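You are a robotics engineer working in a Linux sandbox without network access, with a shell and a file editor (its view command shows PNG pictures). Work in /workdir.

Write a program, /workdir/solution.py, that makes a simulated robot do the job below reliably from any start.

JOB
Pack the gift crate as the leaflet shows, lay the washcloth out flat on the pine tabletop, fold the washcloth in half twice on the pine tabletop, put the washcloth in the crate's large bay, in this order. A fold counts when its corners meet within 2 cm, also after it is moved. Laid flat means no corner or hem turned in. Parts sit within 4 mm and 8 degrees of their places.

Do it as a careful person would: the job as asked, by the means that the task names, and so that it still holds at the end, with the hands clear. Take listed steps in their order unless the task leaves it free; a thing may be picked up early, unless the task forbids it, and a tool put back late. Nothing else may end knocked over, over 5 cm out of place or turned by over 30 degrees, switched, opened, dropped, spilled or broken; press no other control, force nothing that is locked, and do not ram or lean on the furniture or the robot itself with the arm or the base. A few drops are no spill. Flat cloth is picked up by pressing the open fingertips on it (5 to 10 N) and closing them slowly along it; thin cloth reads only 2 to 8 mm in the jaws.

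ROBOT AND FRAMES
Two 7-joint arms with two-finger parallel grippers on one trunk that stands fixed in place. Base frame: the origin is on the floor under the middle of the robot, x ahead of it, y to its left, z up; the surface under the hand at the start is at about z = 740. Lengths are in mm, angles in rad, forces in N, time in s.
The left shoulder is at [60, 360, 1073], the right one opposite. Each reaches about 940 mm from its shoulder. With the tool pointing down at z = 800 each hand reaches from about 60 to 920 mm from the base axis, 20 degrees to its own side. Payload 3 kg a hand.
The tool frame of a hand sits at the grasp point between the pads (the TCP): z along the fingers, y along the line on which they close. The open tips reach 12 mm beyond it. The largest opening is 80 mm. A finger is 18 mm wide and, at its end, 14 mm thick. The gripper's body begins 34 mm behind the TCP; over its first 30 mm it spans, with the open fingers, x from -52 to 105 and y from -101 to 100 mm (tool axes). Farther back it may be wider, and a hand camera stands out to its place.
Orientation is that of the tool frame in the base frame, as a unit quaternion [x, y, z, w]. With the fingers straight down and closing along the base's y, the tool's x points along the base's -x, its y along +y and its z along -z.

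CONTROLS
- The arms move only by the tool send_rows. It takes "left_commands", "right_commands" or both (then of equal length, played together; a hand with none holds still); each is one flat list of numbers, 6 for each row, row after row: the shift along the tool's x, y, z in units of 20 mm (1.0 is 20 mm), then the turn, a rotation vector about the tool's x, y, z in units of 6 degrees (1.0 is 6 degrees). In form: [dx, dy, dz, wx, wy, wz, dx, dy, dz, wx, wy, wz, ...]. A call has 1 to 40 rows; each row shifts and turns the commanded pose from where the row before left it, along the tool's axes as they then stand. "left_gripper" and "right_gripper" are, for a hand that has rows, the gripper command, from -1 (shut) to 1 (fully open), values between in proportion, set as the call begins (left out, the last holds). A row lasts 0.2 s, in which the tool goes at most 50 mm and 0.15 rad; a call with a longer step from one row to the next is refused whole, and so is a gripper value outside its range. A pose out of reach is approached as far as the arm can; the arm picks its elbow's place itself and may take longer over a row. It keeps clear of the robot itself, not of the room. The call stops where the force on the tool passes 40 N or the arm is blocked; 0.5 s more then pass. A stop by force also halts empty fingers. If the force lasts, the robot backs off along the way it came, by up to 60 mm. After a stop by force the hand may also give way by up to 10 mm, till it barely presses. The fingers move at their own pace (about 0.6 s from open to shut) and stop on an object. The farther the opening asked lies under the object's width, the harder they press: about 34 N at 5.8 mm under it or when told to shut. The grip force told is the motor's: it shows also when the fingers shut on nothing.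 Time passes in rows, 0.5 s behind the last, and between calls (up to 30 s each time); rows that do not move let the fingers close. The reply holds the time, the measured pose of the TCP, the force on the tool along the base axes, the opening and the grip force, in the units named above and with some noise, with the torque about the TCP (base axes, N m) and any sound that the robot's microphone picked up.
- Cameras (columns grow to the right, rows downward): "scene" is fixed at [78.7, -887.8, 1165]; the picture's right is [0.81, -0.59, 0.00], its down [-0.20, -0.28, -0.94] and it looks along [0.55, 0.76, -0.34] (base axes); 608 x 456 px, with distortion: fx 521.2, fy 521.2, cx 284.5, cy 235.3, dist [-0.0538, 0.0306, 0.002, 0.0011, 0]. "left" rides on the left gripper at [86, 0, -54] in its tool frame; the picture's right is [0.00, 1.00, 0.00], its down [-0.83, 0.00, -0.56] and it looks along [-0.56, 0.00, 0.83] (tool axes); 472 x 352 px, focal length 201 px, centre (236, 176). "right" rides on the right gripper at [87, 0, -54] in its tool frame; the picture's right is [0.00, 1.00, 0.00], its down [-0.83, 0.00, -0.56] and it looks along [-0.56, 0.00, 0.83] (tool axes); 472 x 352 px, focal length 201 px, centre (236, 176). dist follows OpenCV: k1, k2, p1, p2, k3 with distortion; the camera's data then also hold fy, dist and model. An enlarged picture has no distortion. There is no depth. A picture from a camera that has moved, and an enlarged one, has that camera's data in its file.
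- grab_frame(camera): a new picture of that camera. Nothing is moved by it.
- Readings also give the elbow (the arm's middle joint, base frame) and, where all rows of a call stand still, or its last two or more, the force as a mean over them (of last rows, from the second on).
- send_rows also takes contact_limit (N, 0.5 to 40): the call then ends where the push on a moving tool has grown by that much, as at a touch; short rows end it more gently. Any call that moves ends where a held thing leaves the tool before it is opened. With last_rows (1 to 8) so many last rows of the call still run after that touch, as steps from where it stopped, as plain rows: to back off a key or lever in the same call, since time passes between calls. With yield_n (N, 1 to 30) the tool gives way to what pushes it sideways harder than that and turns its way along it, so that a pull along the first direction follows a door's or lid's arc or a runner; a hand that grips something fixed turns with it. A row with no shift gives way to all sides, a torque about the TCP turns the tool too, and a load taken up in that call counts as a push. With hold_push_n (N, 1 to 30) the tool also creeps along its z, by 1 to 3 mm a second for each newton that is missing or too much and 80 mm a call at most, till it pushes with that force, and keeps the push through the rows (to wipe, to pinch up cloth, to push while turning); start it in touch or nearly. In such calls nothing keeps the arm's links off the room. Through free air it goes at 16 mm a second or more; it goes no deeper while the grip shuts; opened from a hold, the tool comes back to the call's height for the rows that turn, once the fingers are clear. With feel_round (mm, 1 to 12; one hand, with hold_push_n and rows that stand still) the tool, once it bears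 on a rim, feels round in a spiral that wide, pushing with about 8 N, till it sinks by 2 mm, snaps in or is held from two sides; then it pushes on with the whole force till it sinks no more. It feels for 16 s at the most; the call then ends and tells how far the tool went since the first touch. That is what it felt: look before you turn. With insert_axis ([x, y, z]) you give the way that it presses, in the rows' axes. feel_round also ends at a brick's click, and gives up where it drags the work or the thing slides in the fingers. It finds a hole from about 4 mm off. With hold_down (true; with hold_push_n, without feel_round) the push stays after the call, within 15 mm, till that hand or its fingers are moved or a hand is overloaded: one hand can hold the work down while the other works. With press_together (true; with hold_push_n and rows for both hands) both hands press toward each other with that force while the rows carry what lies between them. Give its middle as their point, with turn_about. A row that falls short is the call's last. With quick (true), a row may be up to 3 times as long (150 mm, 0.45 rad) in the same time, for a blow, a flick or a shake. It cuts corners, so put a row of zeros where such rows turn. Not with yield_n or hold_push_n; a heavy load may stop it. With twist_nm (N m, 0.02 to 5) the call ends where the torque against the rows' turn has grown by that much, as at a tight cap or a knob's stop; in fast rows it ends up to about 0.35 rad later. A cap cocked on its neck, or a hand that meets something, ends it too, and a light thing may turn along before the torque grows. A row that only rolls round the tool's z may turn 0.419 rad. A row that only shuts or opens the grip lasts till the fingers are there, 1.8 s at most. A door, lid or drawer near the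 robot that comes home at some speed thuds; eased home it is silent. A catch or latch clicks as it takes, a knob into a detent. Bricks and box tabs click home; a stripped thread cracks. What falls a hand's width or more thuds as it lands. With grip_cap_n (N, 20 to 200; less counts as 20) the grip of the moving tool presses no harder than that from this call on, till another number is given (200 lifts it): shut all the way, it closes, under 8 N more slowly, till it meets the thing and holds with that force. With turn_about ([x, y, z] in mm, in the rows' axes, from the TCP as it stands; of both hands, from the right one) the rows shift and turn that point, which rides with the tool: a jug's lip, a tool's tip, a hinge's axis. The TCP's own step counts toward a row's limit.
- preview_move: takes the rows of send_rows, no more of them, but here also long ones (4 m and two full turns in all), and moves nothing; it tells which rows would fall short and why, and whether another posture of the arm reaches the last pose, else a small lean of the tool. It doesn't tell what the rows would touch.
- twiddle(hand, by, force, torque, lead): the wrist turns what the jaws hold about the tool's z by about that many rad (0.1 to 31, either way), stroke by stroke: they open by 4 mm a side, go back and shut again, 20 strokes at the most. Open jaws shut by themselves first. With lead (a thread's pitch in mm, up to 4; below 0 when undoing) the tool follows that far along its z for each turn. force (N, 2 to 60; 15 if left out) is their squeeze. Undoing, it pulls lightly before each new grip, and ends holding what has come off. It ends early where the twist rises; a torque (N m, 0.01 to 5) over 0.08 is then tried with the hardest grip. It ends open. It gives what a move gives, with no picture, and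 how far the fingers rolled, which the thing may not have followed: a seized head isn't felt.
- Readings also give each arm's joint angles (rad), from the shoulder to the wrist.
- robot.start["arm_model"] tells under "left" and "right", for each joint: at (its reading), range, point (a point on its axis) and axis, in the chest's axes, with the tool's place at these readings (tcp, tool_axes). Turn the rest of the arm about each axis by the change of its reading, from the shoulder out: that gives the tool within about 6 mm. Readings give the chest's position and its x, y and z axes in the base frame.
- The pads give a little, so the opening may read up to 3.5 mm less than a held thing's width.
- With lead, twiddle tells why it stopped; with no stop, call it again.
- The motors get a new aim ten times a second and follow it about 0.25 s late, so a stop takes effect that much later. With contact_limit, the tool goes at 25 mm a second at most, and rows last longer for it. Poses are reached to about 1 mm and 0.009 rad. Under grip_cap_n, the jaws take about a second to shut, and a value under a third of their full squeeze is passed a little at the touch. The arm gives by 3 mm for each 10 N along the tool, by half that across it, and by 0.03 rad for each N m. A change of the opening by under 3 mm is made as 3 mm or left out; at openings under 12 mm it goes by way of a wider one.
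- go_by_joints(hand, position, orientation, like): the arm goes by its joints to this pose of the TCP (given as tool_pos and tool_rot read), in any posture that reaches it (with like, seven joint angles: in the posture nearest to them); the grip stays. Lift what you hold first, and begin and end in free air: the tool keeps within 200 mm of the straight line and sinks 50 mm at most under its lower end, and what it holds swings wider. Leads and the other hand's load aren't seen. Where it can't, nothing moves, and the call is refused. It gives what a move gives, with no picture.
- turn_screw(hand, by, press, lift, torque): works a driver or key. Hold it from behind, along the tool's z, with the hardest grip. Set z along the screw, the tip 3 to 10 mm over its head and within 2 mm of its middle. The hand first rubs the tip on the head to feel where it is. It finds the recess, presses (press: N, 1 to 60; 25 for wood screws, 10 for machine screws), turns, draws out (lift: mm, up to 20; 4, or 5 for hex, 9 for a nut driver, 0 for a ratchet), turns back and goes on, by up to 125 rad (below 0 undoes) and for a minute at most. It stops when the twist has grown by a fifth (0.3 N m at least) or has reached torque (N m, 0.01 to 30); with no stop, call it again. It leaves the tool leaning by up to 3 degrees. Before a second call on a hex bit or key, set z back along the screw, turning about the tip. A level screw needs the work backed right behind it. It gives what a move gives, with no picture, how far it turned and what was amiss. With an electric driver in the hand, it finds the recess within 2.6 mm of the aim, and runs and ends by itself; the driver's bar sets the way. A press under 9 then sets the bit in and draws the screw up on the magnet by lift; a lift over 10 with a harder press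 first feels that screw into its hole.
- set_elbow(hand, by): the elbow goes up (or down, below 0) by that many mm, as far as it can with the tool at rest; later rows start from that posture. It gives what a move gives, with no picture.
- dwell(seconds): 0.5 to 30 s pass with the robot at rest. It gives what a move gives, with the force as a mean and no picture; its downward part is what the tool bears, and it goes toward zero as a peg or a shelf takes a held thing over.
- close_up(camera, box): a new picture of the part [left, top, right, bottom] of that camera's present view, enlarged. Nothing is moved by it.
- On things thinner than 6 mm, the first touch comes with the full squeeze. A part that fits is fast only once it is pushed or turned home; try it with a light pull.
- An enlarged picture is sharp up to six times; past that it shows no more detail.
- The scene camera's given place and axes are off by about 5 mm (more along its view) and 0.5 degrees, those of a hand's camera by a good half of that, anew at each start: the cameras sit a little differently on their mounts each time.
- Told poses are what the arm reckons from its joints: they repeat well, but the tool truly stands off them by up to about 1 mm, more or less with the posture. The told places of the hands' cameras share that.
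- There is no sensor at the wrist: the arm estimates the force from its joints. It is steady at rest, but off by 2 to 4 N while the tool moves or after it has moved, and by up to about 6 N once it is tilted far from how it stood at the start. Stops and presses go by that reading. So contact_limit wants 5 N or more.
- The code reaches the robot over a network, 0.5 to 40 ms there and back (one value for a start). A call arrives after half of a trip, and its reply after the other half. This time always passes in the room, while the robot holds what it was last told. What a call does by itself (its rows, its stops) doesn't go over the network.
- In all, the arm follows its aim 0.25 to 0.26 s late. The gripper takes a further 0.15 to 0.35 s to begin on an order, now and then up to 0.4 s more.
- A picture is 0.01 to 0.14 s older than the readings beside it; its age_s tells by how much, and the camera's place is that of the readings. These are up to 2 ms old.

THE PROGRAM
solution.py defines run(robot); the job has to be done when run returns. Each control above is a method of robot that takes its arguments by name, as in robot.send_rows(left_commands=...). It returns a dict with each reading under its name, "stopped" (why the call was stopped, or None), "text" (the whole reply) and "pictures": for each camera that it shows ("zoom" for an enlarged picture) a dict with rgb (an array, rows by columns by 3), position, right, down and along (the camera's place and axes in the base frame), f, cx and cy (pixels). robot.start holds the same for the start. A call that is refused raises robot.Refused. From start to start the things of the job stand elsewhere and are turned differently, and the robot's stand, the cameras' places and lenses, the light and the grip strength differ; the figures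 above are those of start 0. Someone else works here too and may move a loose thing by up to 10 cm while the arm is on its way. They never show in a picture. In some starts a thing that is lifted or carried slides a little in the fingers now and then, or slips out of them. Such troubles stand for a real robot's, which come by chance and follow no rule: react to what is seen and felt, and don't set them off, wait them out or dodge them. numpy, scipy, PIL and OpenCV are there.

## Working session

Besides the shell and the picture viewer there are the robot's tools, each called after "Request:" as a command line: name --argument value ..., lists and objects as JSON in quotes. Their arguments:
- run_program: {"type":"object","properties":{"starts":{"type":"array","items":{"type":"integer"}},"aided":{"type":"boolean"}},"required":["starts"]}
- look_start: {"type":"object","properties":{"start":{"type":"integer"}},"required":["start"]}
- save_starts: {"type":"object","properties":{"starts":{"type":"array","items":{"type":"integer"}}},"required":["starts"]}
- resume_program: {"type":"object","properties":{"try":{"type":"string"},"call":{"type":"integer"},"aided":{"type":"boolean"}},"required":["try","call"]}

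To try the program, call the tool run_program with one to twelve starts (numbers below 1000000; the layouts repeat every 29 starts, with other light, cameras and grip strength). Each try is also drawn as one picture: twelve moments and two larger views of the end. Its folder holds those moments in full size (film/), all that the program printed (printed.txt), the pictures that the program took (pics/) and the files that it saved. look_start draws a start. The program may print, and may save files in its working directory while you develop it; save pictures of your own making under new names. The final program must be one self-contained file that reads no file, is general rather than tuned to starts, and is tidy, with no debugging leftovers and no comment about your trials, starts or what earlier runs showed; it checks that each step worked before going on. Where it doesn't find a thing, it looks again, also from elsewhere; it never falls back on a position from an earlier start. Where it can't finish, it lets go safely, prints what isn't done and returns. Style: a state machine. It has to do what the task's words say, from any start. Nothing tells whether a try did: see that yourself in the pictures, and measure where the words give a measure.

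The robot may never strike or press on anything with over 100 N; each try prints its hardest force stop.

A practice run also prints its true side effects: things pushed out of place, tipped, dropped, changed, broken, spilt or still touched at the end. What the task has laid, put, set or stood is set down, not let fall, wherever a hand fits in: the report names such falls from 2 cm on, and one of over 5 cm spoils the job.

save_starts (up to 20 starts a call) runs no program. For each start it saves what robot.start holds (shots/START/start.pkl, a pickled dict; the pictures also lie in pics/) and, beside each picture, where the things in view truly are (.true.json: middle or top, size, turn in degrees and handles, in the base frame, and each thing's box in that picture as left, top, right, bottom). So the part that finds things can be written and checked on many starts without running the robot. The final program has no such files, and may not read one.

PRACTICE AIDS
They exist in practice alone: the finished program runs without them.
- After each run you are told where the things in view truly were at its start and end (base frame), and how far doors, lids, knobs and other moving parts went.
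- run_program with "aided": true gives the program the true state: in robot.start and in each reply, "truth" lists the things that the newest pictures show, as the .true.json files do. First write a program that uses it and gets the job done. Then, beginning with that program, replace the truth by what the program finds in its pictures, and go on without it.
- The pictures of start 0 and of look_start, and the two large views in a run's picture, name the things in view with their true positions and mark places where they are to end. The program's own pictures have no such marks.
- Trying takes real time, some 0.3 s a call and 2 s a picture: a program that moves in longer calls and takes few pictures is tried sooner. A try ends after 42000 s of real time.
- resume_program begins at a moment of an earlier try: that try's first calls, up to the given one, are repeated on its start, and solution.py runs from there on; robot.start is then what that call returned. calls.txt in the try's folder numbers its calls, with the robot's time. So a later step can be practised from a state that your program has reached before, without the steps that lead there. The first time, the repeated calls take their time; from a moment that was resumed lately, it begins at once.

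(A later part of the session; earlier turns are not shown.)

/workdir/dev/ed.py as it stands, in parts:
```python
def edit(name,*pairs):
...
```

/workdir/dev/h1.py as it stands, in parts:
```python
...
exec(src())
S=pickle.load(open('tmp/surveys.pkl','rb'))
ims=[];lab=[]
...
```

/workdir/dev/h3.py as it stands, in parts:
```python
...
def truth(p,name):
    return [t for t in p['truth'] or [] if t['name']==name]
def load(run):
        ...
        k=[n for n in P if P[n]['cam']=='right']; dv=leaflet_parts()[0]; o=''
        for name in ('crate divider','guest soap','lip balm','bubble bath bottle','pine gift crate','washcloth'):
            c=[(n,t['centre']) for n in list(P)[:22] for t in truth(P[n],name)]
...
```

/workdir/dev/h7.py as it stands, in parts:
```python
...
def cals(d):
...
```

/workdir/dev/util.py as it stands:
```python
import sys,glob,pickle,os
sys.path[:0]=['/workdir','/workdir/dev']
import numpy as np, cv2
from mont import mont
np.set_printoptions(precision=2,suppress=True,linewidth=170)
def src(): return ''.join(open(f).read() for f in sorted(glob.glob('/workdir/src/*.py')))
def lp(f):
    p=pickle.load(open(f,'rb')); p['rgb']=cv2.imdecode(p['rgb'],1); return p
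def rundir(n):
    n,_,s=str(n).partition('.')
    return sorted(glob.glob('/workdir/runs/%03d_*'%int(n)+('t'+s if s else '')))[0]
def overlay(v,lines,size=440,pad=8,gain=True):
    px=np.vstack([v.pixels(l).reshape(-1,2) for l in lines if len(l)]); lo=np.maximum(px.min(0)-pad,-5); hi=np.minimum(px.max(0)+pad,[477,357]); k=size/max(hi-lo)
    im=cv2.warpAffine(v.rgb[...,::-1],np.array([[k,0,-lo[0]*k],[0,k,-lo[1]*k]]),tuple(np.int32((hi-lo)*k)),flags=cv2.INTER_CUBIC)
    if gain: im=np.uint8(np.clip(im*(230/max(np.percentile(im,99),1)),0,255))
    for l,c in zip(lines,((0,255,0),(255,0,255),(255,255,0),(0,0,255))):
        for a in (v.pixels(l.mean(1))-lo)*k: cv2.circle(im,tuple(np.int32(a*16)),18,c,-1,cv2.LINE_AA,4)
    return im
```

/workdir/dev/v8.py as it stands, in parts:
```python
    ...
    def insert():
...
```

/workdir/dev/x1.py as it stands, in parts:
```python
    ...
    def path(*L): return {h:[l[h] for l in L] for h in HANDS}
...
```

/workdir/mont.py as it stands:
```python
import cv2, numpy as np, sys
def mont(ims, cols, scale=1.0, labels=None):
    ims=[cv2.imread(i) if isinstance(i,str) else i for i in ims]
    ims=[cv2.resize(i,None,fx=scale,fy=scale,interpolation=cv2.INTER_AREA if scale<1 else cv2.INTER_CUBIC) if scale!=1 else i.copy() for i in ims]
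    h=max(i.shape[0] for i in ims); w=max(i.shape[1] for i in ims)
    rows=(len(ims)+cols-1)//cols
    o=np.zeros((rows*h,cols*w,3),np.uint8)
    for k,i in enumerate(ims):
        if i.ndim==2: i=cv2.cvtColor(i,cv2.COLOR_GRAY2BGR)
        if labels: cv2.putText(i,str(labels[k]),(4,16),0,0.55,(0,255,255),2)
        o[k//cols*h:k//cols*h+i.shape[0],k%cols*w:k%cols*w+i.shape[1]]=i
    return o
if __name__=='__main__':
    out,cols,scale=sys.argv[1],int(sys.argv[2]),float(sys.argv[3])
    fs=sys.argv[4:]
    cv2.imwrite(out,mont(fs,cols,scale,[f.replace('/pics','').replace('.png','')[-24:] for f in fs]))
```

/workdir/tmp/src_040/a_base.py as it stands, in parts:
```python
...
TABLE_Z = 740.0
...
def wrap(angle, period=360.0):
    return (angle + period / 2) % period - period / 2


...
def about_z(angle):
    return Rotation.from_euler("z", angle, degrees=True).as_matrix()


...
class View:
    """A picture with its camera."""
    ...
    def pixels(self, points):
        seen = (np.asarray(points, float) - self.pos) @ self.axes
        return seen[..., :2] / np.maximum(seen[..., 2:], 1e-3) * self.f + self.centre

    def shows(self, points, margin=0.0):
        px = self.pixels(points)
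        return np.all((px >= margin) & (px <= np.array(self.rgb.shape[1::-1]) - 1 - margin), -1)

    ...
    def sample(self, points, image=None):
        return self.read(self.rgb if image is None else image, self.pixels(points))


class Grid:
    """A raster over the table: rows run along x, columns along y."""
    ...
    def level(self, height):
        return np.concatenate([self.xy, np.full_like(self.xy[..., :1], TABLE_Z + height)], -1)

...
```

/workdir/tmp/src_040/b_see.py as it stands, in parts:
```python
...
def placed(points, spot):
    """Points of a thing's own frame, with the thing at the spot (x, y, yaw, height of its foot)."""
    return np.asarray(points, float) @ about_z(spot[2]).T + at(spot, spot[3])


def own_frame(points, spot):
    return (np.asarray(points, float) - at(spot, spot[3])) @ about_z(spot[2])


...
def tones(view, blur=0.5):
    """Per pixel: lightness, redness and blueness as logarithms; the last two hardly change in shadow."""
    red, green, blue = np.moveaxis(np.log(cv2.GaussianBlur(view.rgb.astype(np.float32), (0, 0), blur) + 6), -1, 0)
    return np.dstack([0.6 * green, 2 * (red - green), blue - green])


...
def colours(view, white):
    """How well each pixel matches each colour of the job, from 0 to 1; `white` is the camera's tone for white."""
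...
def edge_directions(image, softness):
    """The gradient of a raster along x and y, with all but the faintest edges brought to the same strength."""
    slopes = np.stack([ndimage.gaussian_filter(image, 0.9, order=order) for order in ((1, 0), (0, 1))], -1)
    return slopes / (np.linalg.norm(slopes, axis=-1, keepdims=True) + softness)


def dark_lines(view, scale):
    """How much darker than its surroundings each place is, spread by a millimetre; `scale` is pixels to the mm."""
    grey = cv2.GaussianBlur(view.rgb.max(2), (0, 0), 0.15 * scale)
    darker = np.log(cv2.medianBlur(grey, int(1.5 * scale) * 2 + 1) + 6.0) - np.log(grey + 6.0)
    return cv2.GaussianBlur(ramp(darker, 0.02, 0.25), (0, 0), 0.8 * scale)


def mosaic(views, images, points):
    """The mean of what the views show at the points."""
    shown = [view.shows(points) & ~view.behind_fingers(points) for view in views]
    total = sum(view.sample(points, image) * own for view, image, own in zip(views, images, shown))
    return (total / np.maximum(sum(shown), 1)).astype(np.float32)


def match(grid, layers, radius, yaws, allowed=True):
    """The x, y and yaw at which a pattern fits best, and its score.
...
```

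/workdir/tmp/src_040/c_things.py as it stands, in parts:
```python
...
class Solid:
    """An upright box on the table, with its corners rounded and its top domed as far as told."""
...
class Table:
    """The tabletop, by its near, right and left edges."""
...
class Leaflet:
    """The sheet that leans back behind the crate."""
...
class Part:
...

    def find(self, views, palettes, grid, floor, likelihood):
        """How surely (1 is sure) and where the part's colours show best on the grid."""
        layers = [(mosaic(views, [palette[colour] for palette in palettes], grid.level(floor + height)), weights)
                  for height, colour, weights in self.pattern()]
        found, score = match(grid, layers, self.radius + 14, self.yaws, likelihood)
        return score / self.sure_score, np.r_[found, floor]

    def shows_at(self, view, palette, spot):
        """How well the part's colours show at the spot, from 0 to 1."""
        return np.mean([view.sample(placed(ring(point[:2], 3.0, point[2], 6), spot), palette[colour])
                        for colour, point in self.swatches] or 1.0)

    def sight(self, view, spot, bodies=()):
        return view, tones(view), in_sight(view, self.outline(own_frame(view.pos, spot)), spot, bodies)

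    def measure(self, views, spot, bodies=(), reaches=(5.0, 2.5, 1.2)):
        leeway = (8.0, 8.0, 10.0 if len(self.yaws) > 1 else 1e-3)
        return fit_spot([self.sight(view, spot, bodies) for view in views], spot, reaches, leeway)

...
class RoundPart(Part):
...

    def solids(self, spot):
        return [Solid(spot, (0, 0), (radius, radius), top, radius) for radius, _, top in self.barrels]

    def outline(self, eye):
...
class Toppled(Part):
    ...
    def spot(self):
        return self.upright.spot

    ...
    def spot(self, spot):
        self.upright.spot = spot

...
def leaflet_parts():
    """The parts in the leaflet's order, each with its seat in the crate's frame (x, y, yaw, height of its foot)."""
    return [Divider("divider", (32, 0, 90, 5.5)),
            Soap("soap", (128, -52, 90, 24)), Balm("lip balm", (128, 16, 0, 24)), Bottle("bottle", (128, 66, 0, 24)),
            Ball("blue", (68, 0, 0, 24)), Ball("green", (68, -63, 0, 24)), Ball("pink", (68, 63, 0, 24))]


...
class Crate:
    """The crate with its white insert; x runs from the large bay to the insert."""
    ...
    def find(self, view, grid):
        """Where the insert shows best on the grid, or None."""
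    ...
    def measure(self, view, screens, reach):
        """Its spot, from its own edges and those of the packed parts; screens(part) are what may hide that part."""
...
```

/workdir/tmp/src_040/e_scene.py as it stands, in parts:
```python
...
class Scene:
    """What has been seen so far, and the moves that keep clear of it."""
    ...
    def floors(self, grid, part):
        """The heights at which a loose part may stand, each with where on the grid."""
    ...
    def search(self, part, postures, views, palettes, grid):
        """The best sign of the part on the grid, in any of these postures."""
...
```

```bash
cd /workdir; grep -n "meas divider" runs/041_start310/printed.txt | head -3; grep -n -B3 "meas divider" runs/041_start310/printed.txt | head -12 | cut -c1-150; ls runs/041_start310/*.pkl | tr '\n' ' ' | sed 's/runs.041_start310.//g' | cut -c1-300; ls dev
```

```text
43:  meas divider [ 678.7 -291.1   -3.     5. ] [ 678.8 -291.4   -2.3    5. ] 0.22
54:  meas divider [ 682.7 -280.1  -12.     5. ] [ 683.7 -279.5  -12.7    5. ] 0.23
64:  meas divider [ 683.7 -279.5  -12.7    5. ] [ 682.7 -284.9  -10.     5. ] 0.35
40-  #36 close_up {'camera': 'right', 'box': [94, 0, 443, 225]}
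41-  #37 t56.3 R[4] [574.7,-324.9,1029.5] y78.8 l[-2.8,-14.7] F[-1.7,0.2,3.1] g80.0 
42-  #38 close_up {'camera': 'right', 'box': [5, 0, 340, 237]}
43:  meas divider [ 678.7 -291.1   -3.     5. ] [ 678.8 -291.4   -2.3    5. ] 0.22
--
51-  #40 close_up {'camera': 'right', 'box': [121, 0, 441, 237]}
52-  #41 t64.2 R[4] [607.1,-105.2,1030.0] y24.7 l[-13.6,-6.3] F[-0.1,0.4,2.4] g80.0 
53-  #42 close_up {'camera': 'right', 'box': [95, 0, 372, 292]}
54:  meas divider [ 682.7 -280.1  -12.     5. ] [ 683.7 -279.5  -12.7    5. ] 0.23
--
61-  #48 t78.0 L[8] [449.9,380.8,1060.5] y0.0 l[-13.9,-0.2] F[0.2,0.1,0.8] g80.0 
62-  #49 t83.3 R[19] [684.0,-279.1,829.0] y167.1 l[-0.1,0.1] F[-0.4,-0.9,1.6] g20.6 
c004.pkl c005.pkl c007.pkl c009.pkl c011.pkl c013.pkl c015.pkl c017.pkl c019.pkl c021.pkl c024.pkl c026.pkl c028.pkl c030.pkl c032.pkl c034.pkl c036.pkl c038.pkl c040.pkl c042.pkl c045.pkl c047.pkl c050.pkl c055.pkl c061.pkl c062.pkl c064.pkl c065.pkl c067.pkl c069.pkl c073.pkl c075.pkl c078.pkl c08
base0.py
cl.py
dry.py
ed.py
fake.py
fv.py
g1.py
g2.py
g3.py
g4.py
g5.py
g6.py
g7.py
g8.py
g9.py
geo.py
h1.py
h10.py
h2.py
h3.py
h4.py
h5.py
h6.py
h7.py
h8.py
h9.py
hook.py
i1.py
i2.py
i3.py
i4.py
i5.py
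i6.py
i7.py
i8.py
j1.py
k1.py
k2.py
lg.sh
m1.py
m2.py
m3.py
m4.py
n1.py
n2.py
n3.py
n4.py
p1.py
p2.py
pv.py
s1.sh
sh.py
sum.sh
sv.py
trace.py
tro.sh
util.py
v1.py
v2.py
v3.py
v4.py
v5.py
v6.py
v7.py
v8.py
x1.py
x10.py
x11.py
x2.py
x3.py
x4.py
x5.py
x6.py
x7.py
x8.py
x9.py
xlib.py
xv.sh
```

```bash
cd /workdir; cat dev/h7.py | head -40; python3 - <<'E'
import sys; sys.path.insert(0,'dev')
from util import *
ims=[cv2.resize(lp('runs/041_start310/c%03d.pkl'%n)['rgb'][...,::-1],(620,460)) for n in (36,38,42)]
cv2.imwrite('tmp/a.png',np.hstack(ims))
E
```

```text
import sys,re; sys.path.insert(0,'dev')
from h3 import *
def cals(d):
    f=d+'/cal.pk'
    if not os.path.exists(f):
        out={}
        P={int(x[-7:-4]):lp(x) for x in sorted(glob.glob(d+'/c[0-9]*.pkl'))[:20]}
        t=[t for p in P.values() for t in truth(p,'pine gift crate')][0]
        for h in HANDS:
            k=[n for n in P if P[n]['cam']==h][1:6]; cr=Crate(leaflet_parts()); cr.spot=np.r_[t['centre'][:2],0,0]
            vs=[View(P[n]) for n in k]; spot,mount,_=cr.calibrate(vs,[[Gripper(*pose_of(P[n],h))] for n in k])
            seam=placed(strokes([(98,-85,35),(98,85,35)]),spot)
            out[h]=mount,np.median([v.sample(seam,tones(v)).reshape(-1,3) for v in vs],(0,1))*[0,1,1]+[0,-.05,.1]
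        pickle.dump(out,open(f,'wb'))
    return pickle.load(open(f,'rb'))
def sightings(d):
    """(picture number, part name, logged spot, share) for crate sightings while carrying"""
    out=[]; part=None; last=None; held=False
    for l in open(d+'/printed.txt'):
        if l.startswith('PLAN'): part=re.match(r'PLAN (.*) (left|right)',l)[1]
        if l.startswith('check_crate'): break
        m=re.match(r'\s+#(\d+) close_up',l)
        if m: last=int(m[1])
        if 'grip_cap' in l: held=True
        if l.startswith('  crate') and held:
            v=[float(x) for x in re.findall(r'-?\d+\.?\d*',l)]; out.append((last,part,np.array(v[:4]),v[4])); held=False
    return out
if __name__=='__main__':
  ims=[];lab=[]
  for d in sorted(glob.glob('runs/019_*')):
    s=d.split('start')[1]; C=cals(d); o=s
    for n,name,spot,share in sightings(d):
        p=lp(d+'/c%03d.pkl'%n); t=truth(p,'pine gift crate') or truth(p,"crate's large bay")
        if not t: o+=' %s ?'%name[:3]; continue
        t=t[0]; c=np.array(t.get('centre') or t.get('top'))[:2]+((64.5,0) if 'bay' in t['name'] else 0)
        e=spot[:2]-c; o+=' %s %.1f,%.1f,%.1f %.2f|'%(name[:3],*e,spot[2],share)
        if (abs(e).max()>3 or share<0.5) and len(ims)<8 and lab.count(s)<2:
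            v=View(p,C[p['cam']][0]); im=np.uint8(np.clip(v.rgb[...,::-1]*(230/np.percentile(v.rgb,99)),0,255))
            ims.append(im); lab.append(s)
    print(o)
```

View /workdir/tmp/a.png

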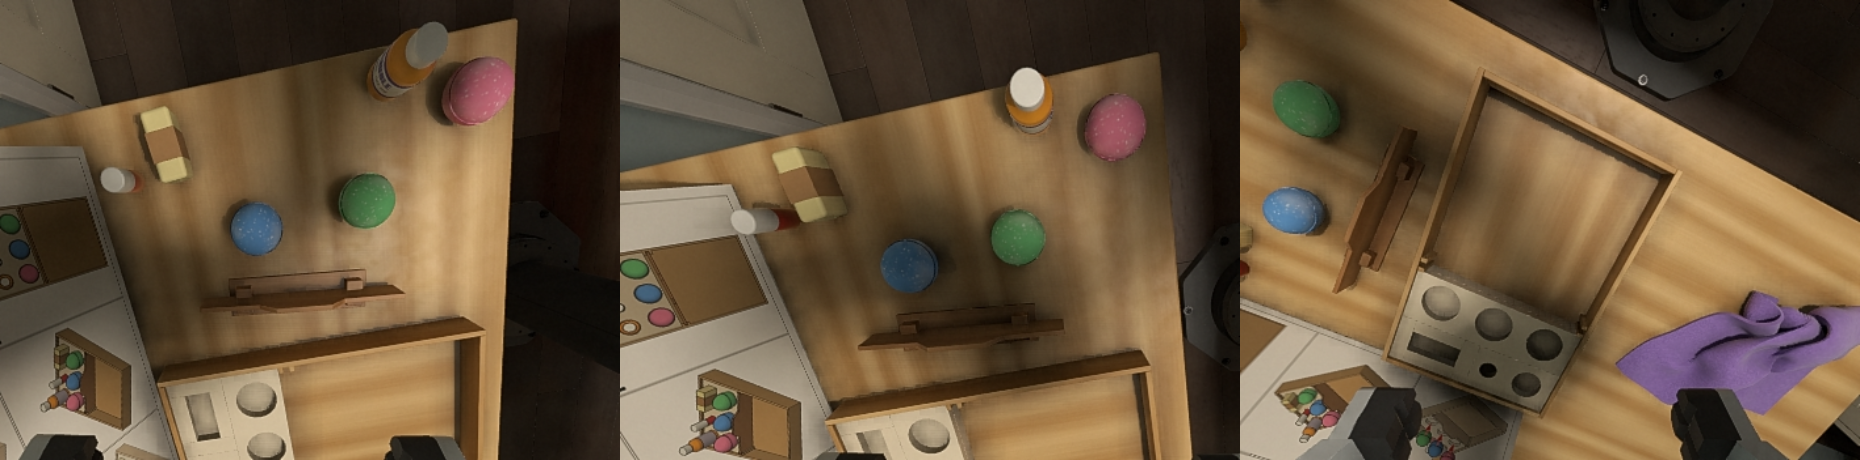

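```bash
cd /workdir && cat dev/h3.py | head -30; cat > dev/q1.py <<'E'
# dataset of first surveys: tmp/surveys.pkl
import sys,re; sys.path.insert(0,'dev')
from h7 import *
out=[]
for d in sorted(glob.glob('runs/0[234]*_start*')):
    fs=sorted(glob.glob(d+'/c[0-9]*.pkl'))
    if len(fs)<16 or int(d[5:8])<24: continue
    try:
        P=[lp(f) for f in fs[:22]]
        R=[(f,p) for f,p in zip(fs,P) if p['cam']=='right']
        if len(R)<9: continue
        C=cals(d)
        t=[t for f,p in R[7:9] for t in truth(p,'crate divider')]; c=[t for p in P for t in truth(p,'pine gift crate')]
        if not t: continue
        out.append(dict(d=d,files=[f for f,p in R[7:9]],cal=C['right'],div=np.r_[t[0]['centre'][:2],t[0]['yaw']],crate=np.r_[c[0]['centre'][:2],0,0]))
    except Exception as e: print(d,repr(e)[:80])
pickle.dump(out,open('tmp/surveys.pkl','wb')); print(len(out),len({o['d'].split('start')[1] for o in out}))
E
time python3 dev/q1.py
```

```text
import sys; sys.path.insert(0,'dev')
from util import *
exec(src())
def pose_of(p,h='right'):
    a=Arms.__new__(Arms); a.now=p['read']; return a.pose(h),a.gap(h)
def truth(p,name):
    return [t for t in p['truth'] or [] if t['name']==name]
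def load(run):
    f=f'tmp/cal{run}.pkl'
    C=pickle.load(open(f,'rb')) if os.path.exists(f) else {}
    out={}
    for d in sorted(glob.glob(f'runs/{run}_*')):
        P={int(x[-7:-4]):lp(x) for x in sorted(glob.glob(d+'/c[0-9]*.pkl'))}
        if d not in C:
            k=[n for n in P if P[n]['cam']=='right']; cr=Crate(leaflet_parts())
            cr.spot=np.r_[truth(P[k[1]],'pine gift crate')[0]['centre'][:2],0,0]
            C[d]=cr.calibrate([View(P[n]) for n in k[1:6]],[[Gripper(*pose_of(P[n]))] for n in k[1:6]])
        out[int(d.split('start')[1])]=P,C[d]
    pickle.dump(C,open(f,'wb')); return out
if __name__=='__main__':
    D=load('013'); ims=[]; lab=[]
    for s,(P,(spot,mount,share)) in D.items():
        k=[n for n in P if P[n]['cam']=='right']; dv=leaflet_parts()[0]; o=''
        for name in ('crate divider','guest soap','lip balm','bubble bath bottle','pine gift crate','washcloth'):
            c=[(n,t['centre']) for n in list(P)[:22] for t in truth(P[n],name)]
            j=[(b[0],np.subtract(b[1],a[1]).tolist()) for a,b in zip(c,c[1:]) if np.linalg.norm(np.subtract(a[1],b[1]))>6]
            if j and abs(j[0][1][2])<3: print('   jump',s,name,j[0])
        t=truth(P[k[6]],'crate divider')[0]; tr=np.r_[t['centre'][:2],t['yaw'],5]
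        for ns in ([k[6]],[k[7]],k[6:8],[k[9]]):
            f,sh=dv.measure([View(P[n],mount) for n in ns],tr+[1.5,0,0,0]); o+=' %s %.2f'%((f-tr)[:3].round(1),sh)
117 79
real	1m20.731s
user	2m4.113s
sys	0m2.521s
```

```bash
cd /workdir && cat > dev/q2.py <<'E'
import sys,re,time; sys.path.insert(0,'dev')
from h3 import *
from multiprocessing import Pool
D=pickle.load(open('tmp/surveys.pkl','rb'))
def setup(o):
    sc=Scene.__new__(Scene); sc.parts=leaflet_parts(); sc.crate=Crate(sc.parts); sc.crate.spot=o['crate']; T=o['crate'][:2]+(92,65)
    sc.table=Table(T[0]-295,T[1]-425,T[1]+425); sc.leaflet=Leaflet(T[0]+88,T[1]+20); sc.rest=[]
    views=[View(lp(f),o['cal'][0]) for f in o['files']]; pal=[colours(v,o['cal'][1]) for v in views]
    m=o['crate'][:2]+(-20,-245)
    return sc,views,pal,Grid(m-(290,200),m+(290,200),2.0)
def err(spot,o):
    e=(spot[:2]-o['div'][:2])@about_z(o['div'][2])[:2,:2]; return np.r_[e,wrap(spot[2]-o['div'][2],180)]
def one(o):
    sc,views,pal,grid=setup(o); dv=sc.parts[0]; t=time.time()
    fl,al=sc.floors(grid,dv)[0]; s,c=dv.find(views,pal,grid,fl,al)
    sign=sc.search(dv,[dv],views,pal,grid)
    return np.r_[err(c,o),s,err(sign.spot,o) if sign.spot is not None else [99]*3,sign.sure,sign.weight/s,dv.measure(views,np.r_[o['div'],5])[1],time.time()-t]
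if __name__=='__main__':
    cv2.setNumThreads(1)
    R=np.array(Pool(2).map(one,D)); np.save('tmp/q2.npy',R)
    print('coarse a,c,yaw,score | fine a,c,yaw,sure,share | share at truth, time')
    for q in (0,5,50,95,100): print(q,np.percentile(R,q,0).round(2))
    for o,r in zip(D,R):
        if abs(r[4])>3.5 or abs(r[5])>2 or abs(r[6])>2 or r[7]<1: print(o['d'][5:],r.round(2))
E
export OMP_NUM_THREADS=1 OPENBLAS_NUM_THREADS=1; time python3 dev/q2.py
```

```text
coarse a,c,yaw,score | fine a,c,yaw,sure,share | share at truth, time
0 [-32.15  -8.19  -6.     0.57 -38.72  -8.58  -5.46   0.     0.     0.51   2.74]
5 [-5.51 -7.01 -2.2   1.   -1.97 -6.68 -3.27  0.75  0.24  0.61  2.96]
50 [ 1.2  -1.28  1.    1.55  0.61 -0.17  0.16  1.45  0.7   0.74  3.6 ]
95 [21.01  1.99  6.    2.06 23.65  1.32  5.4   2.01  0.89  0.9   3.79]
100 [50.09  3.98 15.    2.29 99.   99.   99.    2.19  0.97  0.97  3.89]
024_start207 [ -8.93  -4.16  -2.     1.12 -15.67  -3.91  -3.89   0.75   0.22   0.67   3.21]
024_start232 [-1.65 -5.13 -5.    1.39  1.85 -3.93 -5.46  0.89  0.27  0.54  3.12]
024_start235 [ 2.98  0.37  1.    0.88  0.47 -0.69  0.58  0.88  0.82  0.82  3.7 ]
025_start200 [-30.32  -6.45  -3.     1.12 -33.52  -2.59  -4.39   0.81   0.24   0.87   3.7 ]
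025_start207 [-26.89  -6.47  -5.     1.27 -30.41  -4.92  -4.71   0.7    0.21   0.69   3.74]
026_start241 [44.   -5.   -3.    1.17 45.12 -6.65 -3.11  0.7   0.21  0.65  3.72]
026_start248 [ 8.89 -6.16  5.    1.7   5.64 -3.13  5.29  0.8   0.24  0.72  3.45]
027_start243 [ 5.   -4.    3.    2.05  2.78 -1.46  2.13  1.43  0.43  0.71  3.54]
028_start241 [48.   -7.   -6.    1.3  55.01 -6.97 -5.3   0.54  0.16  0.69  3.54]
028_start243 [ 7.   -4.    3.    2.07  2.87 -1.44  2.01  1.43  0.43  0.63  3.31]
028_start245 [ 2.91 -5.05  5.    1.88  2.1  -3.45  3.9   1.14  0.34  0.67  3.84]
030_start251 [22.74 -7.8   7.    1.45 23.62 -8.58  7.2   0.9   0.27  0.64  3.71]
030_start252 [21.41 -2.78  9.    0.67 23.79 -3.44  6.27  0.67  0.33  0.81  3.78]
030_start253 [19.66 -7.04  6.    1.48 23.97 -6.9   5.83  0.85  0.25  0.75  3.75]
030_start254 [ 3.    2.    0.    1.   -0.75  0.96  0.23  1.    0.76  0.76  3.66]
030_start256 [ 2.08 -0.82  2.    1.94  0.07  2.52 -0.31  1.94  0.9   0.9   3.83]
030_start258 [-32.15  -7.42  -2.     0.86 -38.72  -7.17  -3.89   0.86   0.28   0.81   3.75]
032_start274 [20.91 -5.37  5.    1.41 20.41 -6.53  5.16  0.85  0.25  0.84  3.68]
032_start275 [15.   -2.    3.    1.55  7.1  -0.58 -0.38  1.55  0.52  0.79  3.61]
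032_start277 [10.86 -8.19  8.    1.52 11.54 -6.94  8.16  1.24  0.37  0.82  3.48]
032_start279 [-0.21 -3.99  3.    2.16  1.69 -2.31  3.22  0.95  0.28  0.63  3.73]
032_start281 [19.63 -4.98  3.    1.01 22.45 -5.    5.05  0.95  0.28  0.85  3.72]
032_start283 [19.   -2.    3.    0.97 16.82 -4.57  3.9   0.75  0.22  0.91  3.75]
032_start285 [ 8.23 -2.29  5.    1.92  5.84 -1.14  4.04  1.04  0.31  0.9   3.79]
041_start306 [30.87 -7.54  8.    1.23 30.29 -6.81  7.08  0.8   0.24  0.61  3.67]
041_start307 [20.   -3.    6.    1.19 17.75 -4.25  4.68  0.85  0.25  0.91  3.74]
041_start310 [50.09 -7.81 15.    0.57 99.   99.   99.    0.    0.    0.84  3.65]
real	3m34.545s
user	6m50.743s
sys	0m3.635s
```

```bash
cd /workdir && cat > dev/q3.py <<'E'
import sys; sys.path.insert(0,'dev')
from q2 import *
rows=[]
for k in ('025_start200','026_start241','030_start258','041_start310','041_start306','030_start256'):
    o=[o for o in D if k in o['d']][0]; sc,views,pal,grid=setup(o)
    g=Grid(o['div'][:2]-(135,60),o['div'][:2]+(135,60),0.6); pts=g.level(30)
    v=views[0]; t=tones(v,1.0)-o['cal'][1]; rosy=t[...,1]/2+.55*t[...,2]
    a=v.sample(pts)[...,::-1]; a=np.uint8(np.clip(a*(230/np.percentile(a,99)),0,255))
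    f=lambda m:cv2.cvtColor(np.uint8(np.clip(m,0,1)*255),cv2.COLOR_GRAY2BGR)
    rows.append(np.vstack([x.transpose(1,0,2) for x in (a,f(mosaic(views,[p['brown'] for p in pal],pts)),f(v.sample(pts,np.float32(rosy))*3+.2))]))
cv2.imwrite('tmp/a.png',cv2.resize(np.vstack([np.hstack(rows[:3]),np.hstack(rows[3:])]),None,fx=.85,fy=.85,interpolation=cv2.INTER_AREA))
E
python3 dev/q3.py; sed -n 1,82p src/b_see.py
```

```text
# ---------------------------------------------------------------- seeing edges

def strokes(corners, length=4.0, closed=False, trim=0.0):
    """A line through the corners, cut into short strokes (n x 2 x 3); `trim` is left out at each corner."""
    corners = np.asarray(corners, float)
    cut = []
    for a, b in itertools.pairwise(np.vstack([corners, corners[:1]]) if closed else corners):
        a, b = a + unit(b - a) * trim, b - unit(b - a) * trim
        cut += itertools.pairwise(np.linspace(a, b, int(np.linalg.norm(b - a) / length + 1.99)))
    return np.array(cut)


def ring(xy, radius, height, count=28, start=0.0, sweep=360.0):
    """Strokes along a level circle, counter-clockwise."""
    radius /= np.cos(np.radians(sweep / count / 2))
    points = np.r_[xy, height] + radius * np.pad(heading(start + np.linspace(0, sweep, count + 1)).T, ((0, 0), (0, 1)))
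    return np.stack([points[:-1], points[1:]], 1)


def rectangle(xy, half, height):
    """The corners of a level rectangle, counter-clockwise."""
    return np.c_[np.add(xy, np.multiply(half, [(1, 1), (-1, 1), (-1, -1), (1, -1)])), [height] * 4]


def axes_round(direction):
    """Three axes, as rows, of which the last has this direction."""
    aside = unit(np.cross(UP + [1e-3, 0, 0], direction))
    return np.array([aside, np.cross(unit(direction), aside), unit(direction)])


def placed(points, spot):
    """Points of a thing's own frame, with the thing at the spot (x, y, yaw, height of its foot)."""
    return np.asarray(points, float) @ about_z(spot[2]).T + at(spot, spot[3])


def own_frame(points, spot):
    return (np.asarray(points, float) - at(spot, spot[3])) @ about_z(spot[2])


class Edges:
    """Where a picture shows an edge near each stroke of an outline.

    In an image of one channel the edge has to rise to the stroke's right; in one of several any change counts.
    """
    CONTRAST = 0.025

    def __init__(self, view, image, outline, reach):
        self.view = view
        ends = view.pixels(outline)
        along = ends[:, 1] - ends[:, 0]
        self.normal = along[:, ::-1] * [-1, 1] / np.maximum(np.linalg.norm(along, axis=1, keepdims=True), 1e-6)
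        self.scale = (outline.mean(1) - view.pos) @ view.axes[:, 2] / view.f
        blur = max(0.3, 0.7 * np.median(self.scale))
        step = blur / 2
        offsets = np.arange(-np.ceil(reach / step) - 5, np.ceil(reach / step) + 6) * step
        across = self.normal[:, None] * (offsets / self.scale[:, None])[..., None]
        profile = np.mean([view.read(image, (ends[:, 0] + along * share)[:, None] + across)
                           for share in (0.1, 0.3, 0.5, 0.7, 0.9)], 0)
        slope = ndimage.gaussian_filter1d(profile, 2.0, axis=1, order=1) / step
        slope = np.linalg.norm(slope, axis=2) if slope.ndim == 3 else slope
        peaks = (slope[:, 5:-5] >= slope[:, 4:-6]) & (slope[:, 5:-5] > slope[:, 6:-4]) & (slope[:, 5:-5] > 0)
        best = 5 + np.argmax(slope[:, 5:-5] * peaks * (1 - 0.4 * (offsets[5:-5] / reach) ** 2), 1)
        before, peak, after = (slope[np.arange(len(best)), best + k] for k in (-1, 0, 1))
        bend = np.maximum(2 * peak - before - after, 1e-9)
        shift = offsets[best] + step * np.clip((after - before) / (2 * bend), -1, 1)
        self.pixels = ends.mean(1) + self.normal * (shift / self.scale)[:, None]
        self.open = view.shows(outline.mean(1), 3.0)
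        self.strength = np.where(peaks.any(1) & self.open, peak, 0.0)
        self.distinct = self.strength * blur > self.CONTRAST * (1.0 if image.ndim == 3 else profile.mean(1))
        self.weight = np.minimum(1.0, self.strength / (np.percentile(self.strength[self.open], 70) + 1e-9)
                                 ) if self.open.any() else self.strength

    def misses(self, outline):
        """How far (mm) each stroke lies from its edge."""
        return np.sum((self.view.pixels(outline.mean(1)) - self.pixels) * self.normal, 1) * self.scale

    def hits(self, outline, within):
        return (np.abs(self.misses(outline)) < within) & self.distinct
```

View /workdir/tmp/a.png

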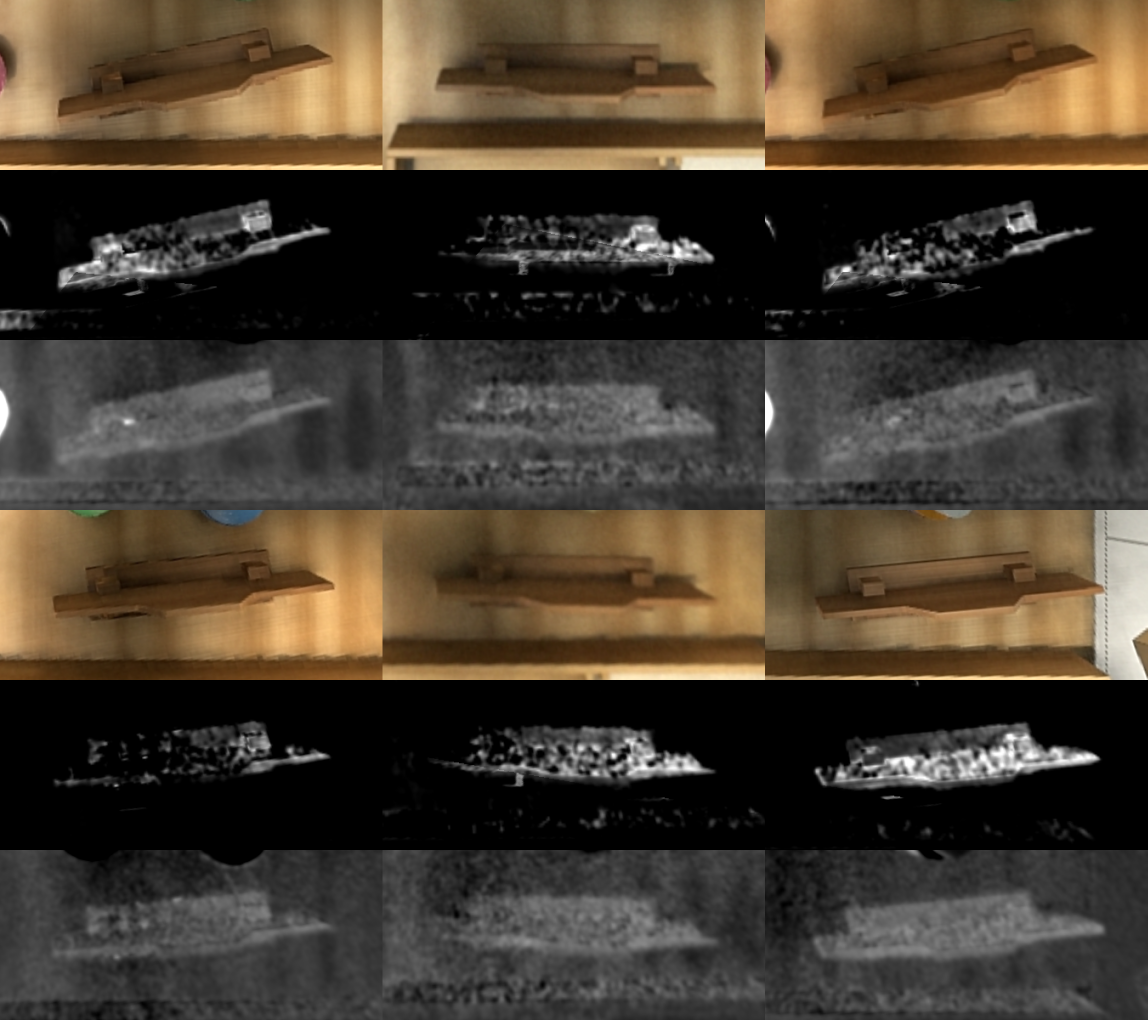

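```bash
cd /workdir && cp -r src tmp/src_040b 2>/dev/null; cat dev/ed.py; python3 - <<'E'
import sys; sys.path.insert(0,'dev')
from ed import edit
edit('c',('''    def solids(self, spot):
        return [Solid(spot, (0, 0), (half, 2.5), top) for half, top in ((97, self.SHOULDER), (36, 44), (30, 52))]
''','''    def find(self, views, palettes, grid, floor, likelihood):
        """Shadow hides its colour in places, so its outline is then tried all round the best match."""
        score, spot = super().find(views, palettes, grid, floor, likelihood)
        shifts = Grid((-66, -12), (67, 13), 1.5).level(-TABLE_Z).reshape(-1, 3) @ about_z(spot[2]).T
        turned = [spot + (0, 0, yaw, 0) for yaw in np.arange(-18.0, 18.1, 1.2)]
        fits = 0.0
        for view in views:
            outline, slopes = self.outline(own_frame(view.pos, spot)), edge_directions(tones(view)[..., 0], 0.006)
            fits = fits + np.array([edge_fits(view, slopes, placed(outline, trial), shifts) for trial in turned])
        turn, shift = np.unravel_index(np.argmax(fits), fits.shape)
        return score, turned[turn] + np.r_[shifts[shift], 0.0]

    def solids(self, spot):
        return [Solid(spot, (0, 0), (half, 2.5), top) for half, top in ((97, self.SHOULDER), (36, 44), (30, 52))]
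'''))
edit('b',('''def dark_lines(''','''def edge_fits(view, slopes, outline, shifts):
    """For each shift of an outline, how well it runs along the picture's edges; `slopes` are their directions."""
    along = np.diff(view.pixels(outline), axis=1)[:, 0]
    along /= np.linalg.norm(along, axis=1, keepdims=True) + 1e-6
    points = outline.mean(1) + shifts[:, None]
    down, right = np.moveaxis(view.sample(points, slopes), -1, 0)
    across, beside = down * along[:, 0] - right * along[:, 1], right * along[:, 0] + down * along[:, 1]
    return np.mean((np.abs(across) - np.abs(beside)) * view.shows(points), 1)


def dark_lines('''))
E
sed -i 's/fl,al=sc.floors(grid,dv)\[0\]; s,c=dv.find(views,pal,grid,fl,al)/fl,al=sc.floors(grid,dv)[0]; s,c=dv.find(views,pal,grid,fl,al); t=time.time()/' dev/q2.py; export OMP_NUM_THREADS=1 OPENBLAS_NUM_THREADS=1; time timeout 570 python3 dev/q2.py
```

```text
def edit(name,*pairs):
    import glob
    f=glob.glob(f'/workdir/src/{name}_*.py')[0] if len(name)==1 else name; s=open(f).read()
    for p in pairs:
        if len(p)==2:
            assert s.count(p[0])==1,(name,s.count(p[0]),p[0][:70]); s=s.replace(*p)
        else:
            assert s.count(p[0])==1,(name,s.count(p[0]),p[0][:70]); a=s.index(p[0]); b=s.index(p[1],a+1) if p[1] else len(s); s=s[:a]+p[2]+s[b:]
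    open(f,'w').write(s)
coarse a,c,yaw,score | fine a,c,yaw,sure,share | share at truth, time
0 [ -4.09 -16.66  -1.     0.57  -2.45  -1.72  -0.6    0.     0.     0.51   3.29]
5 [-2.15 -1.23 -0.6   1.   -1.79 -1.18 -0.39  1.    0.6   0.61  3.55]
50 [-0.48  0.18 -0.    1.55  0.45  0.07  0.16  1.55  0.74  0.74  3.85]
95 [1.41 1.66 1.   2.06 2.29 1.36 0.7  2.06 0.9  0.9  4.06]
100 [ 2.12  3.03 10.2   2.29 99.   99.   99.    2.19  0.97  0.97  4.16]
024_start235 [ 0.   -1.19  1.    0.88  0.47 -0.69  0.58  0.88  0.82  0.82  3.74]
030_start252 [-0.74  2.83  0.6   0.67 -0.41  2.4   0.45  0.67  0.81  0.81  3.7 ]
030_start254 [-1.5   0.5  -0.    1.   -0.75  0.96  0.23  1.    0.76  0.76  3.63]
030_start256 [ 0.48  2.12 -0.4   1.94  0.07  2.52 -0.32  1.94  0.9   0.9   3.56]
030_start258 [-0.36  0.47  0.4   0.86  0.99  0.22  0.29  0.86  0.81  0.81  3.68]
032_start283 [ 0.87  0.05 -0.6   0.97  0.81  0.27  0.05  0.97  0.91  0.91  3.37]
032_start285 [ 0.24  3.03  0.2   1.92 -0.16  2.52 -0.05  1.92  0.9   0.9   3.53]
041_start310 [ -0.34 -16.66  10.2    0.57  99.    99.    99.     0.     0.     0.84   3.92]
real	5m46.130s
user	11m4.889s
sys	0m4.300s
```

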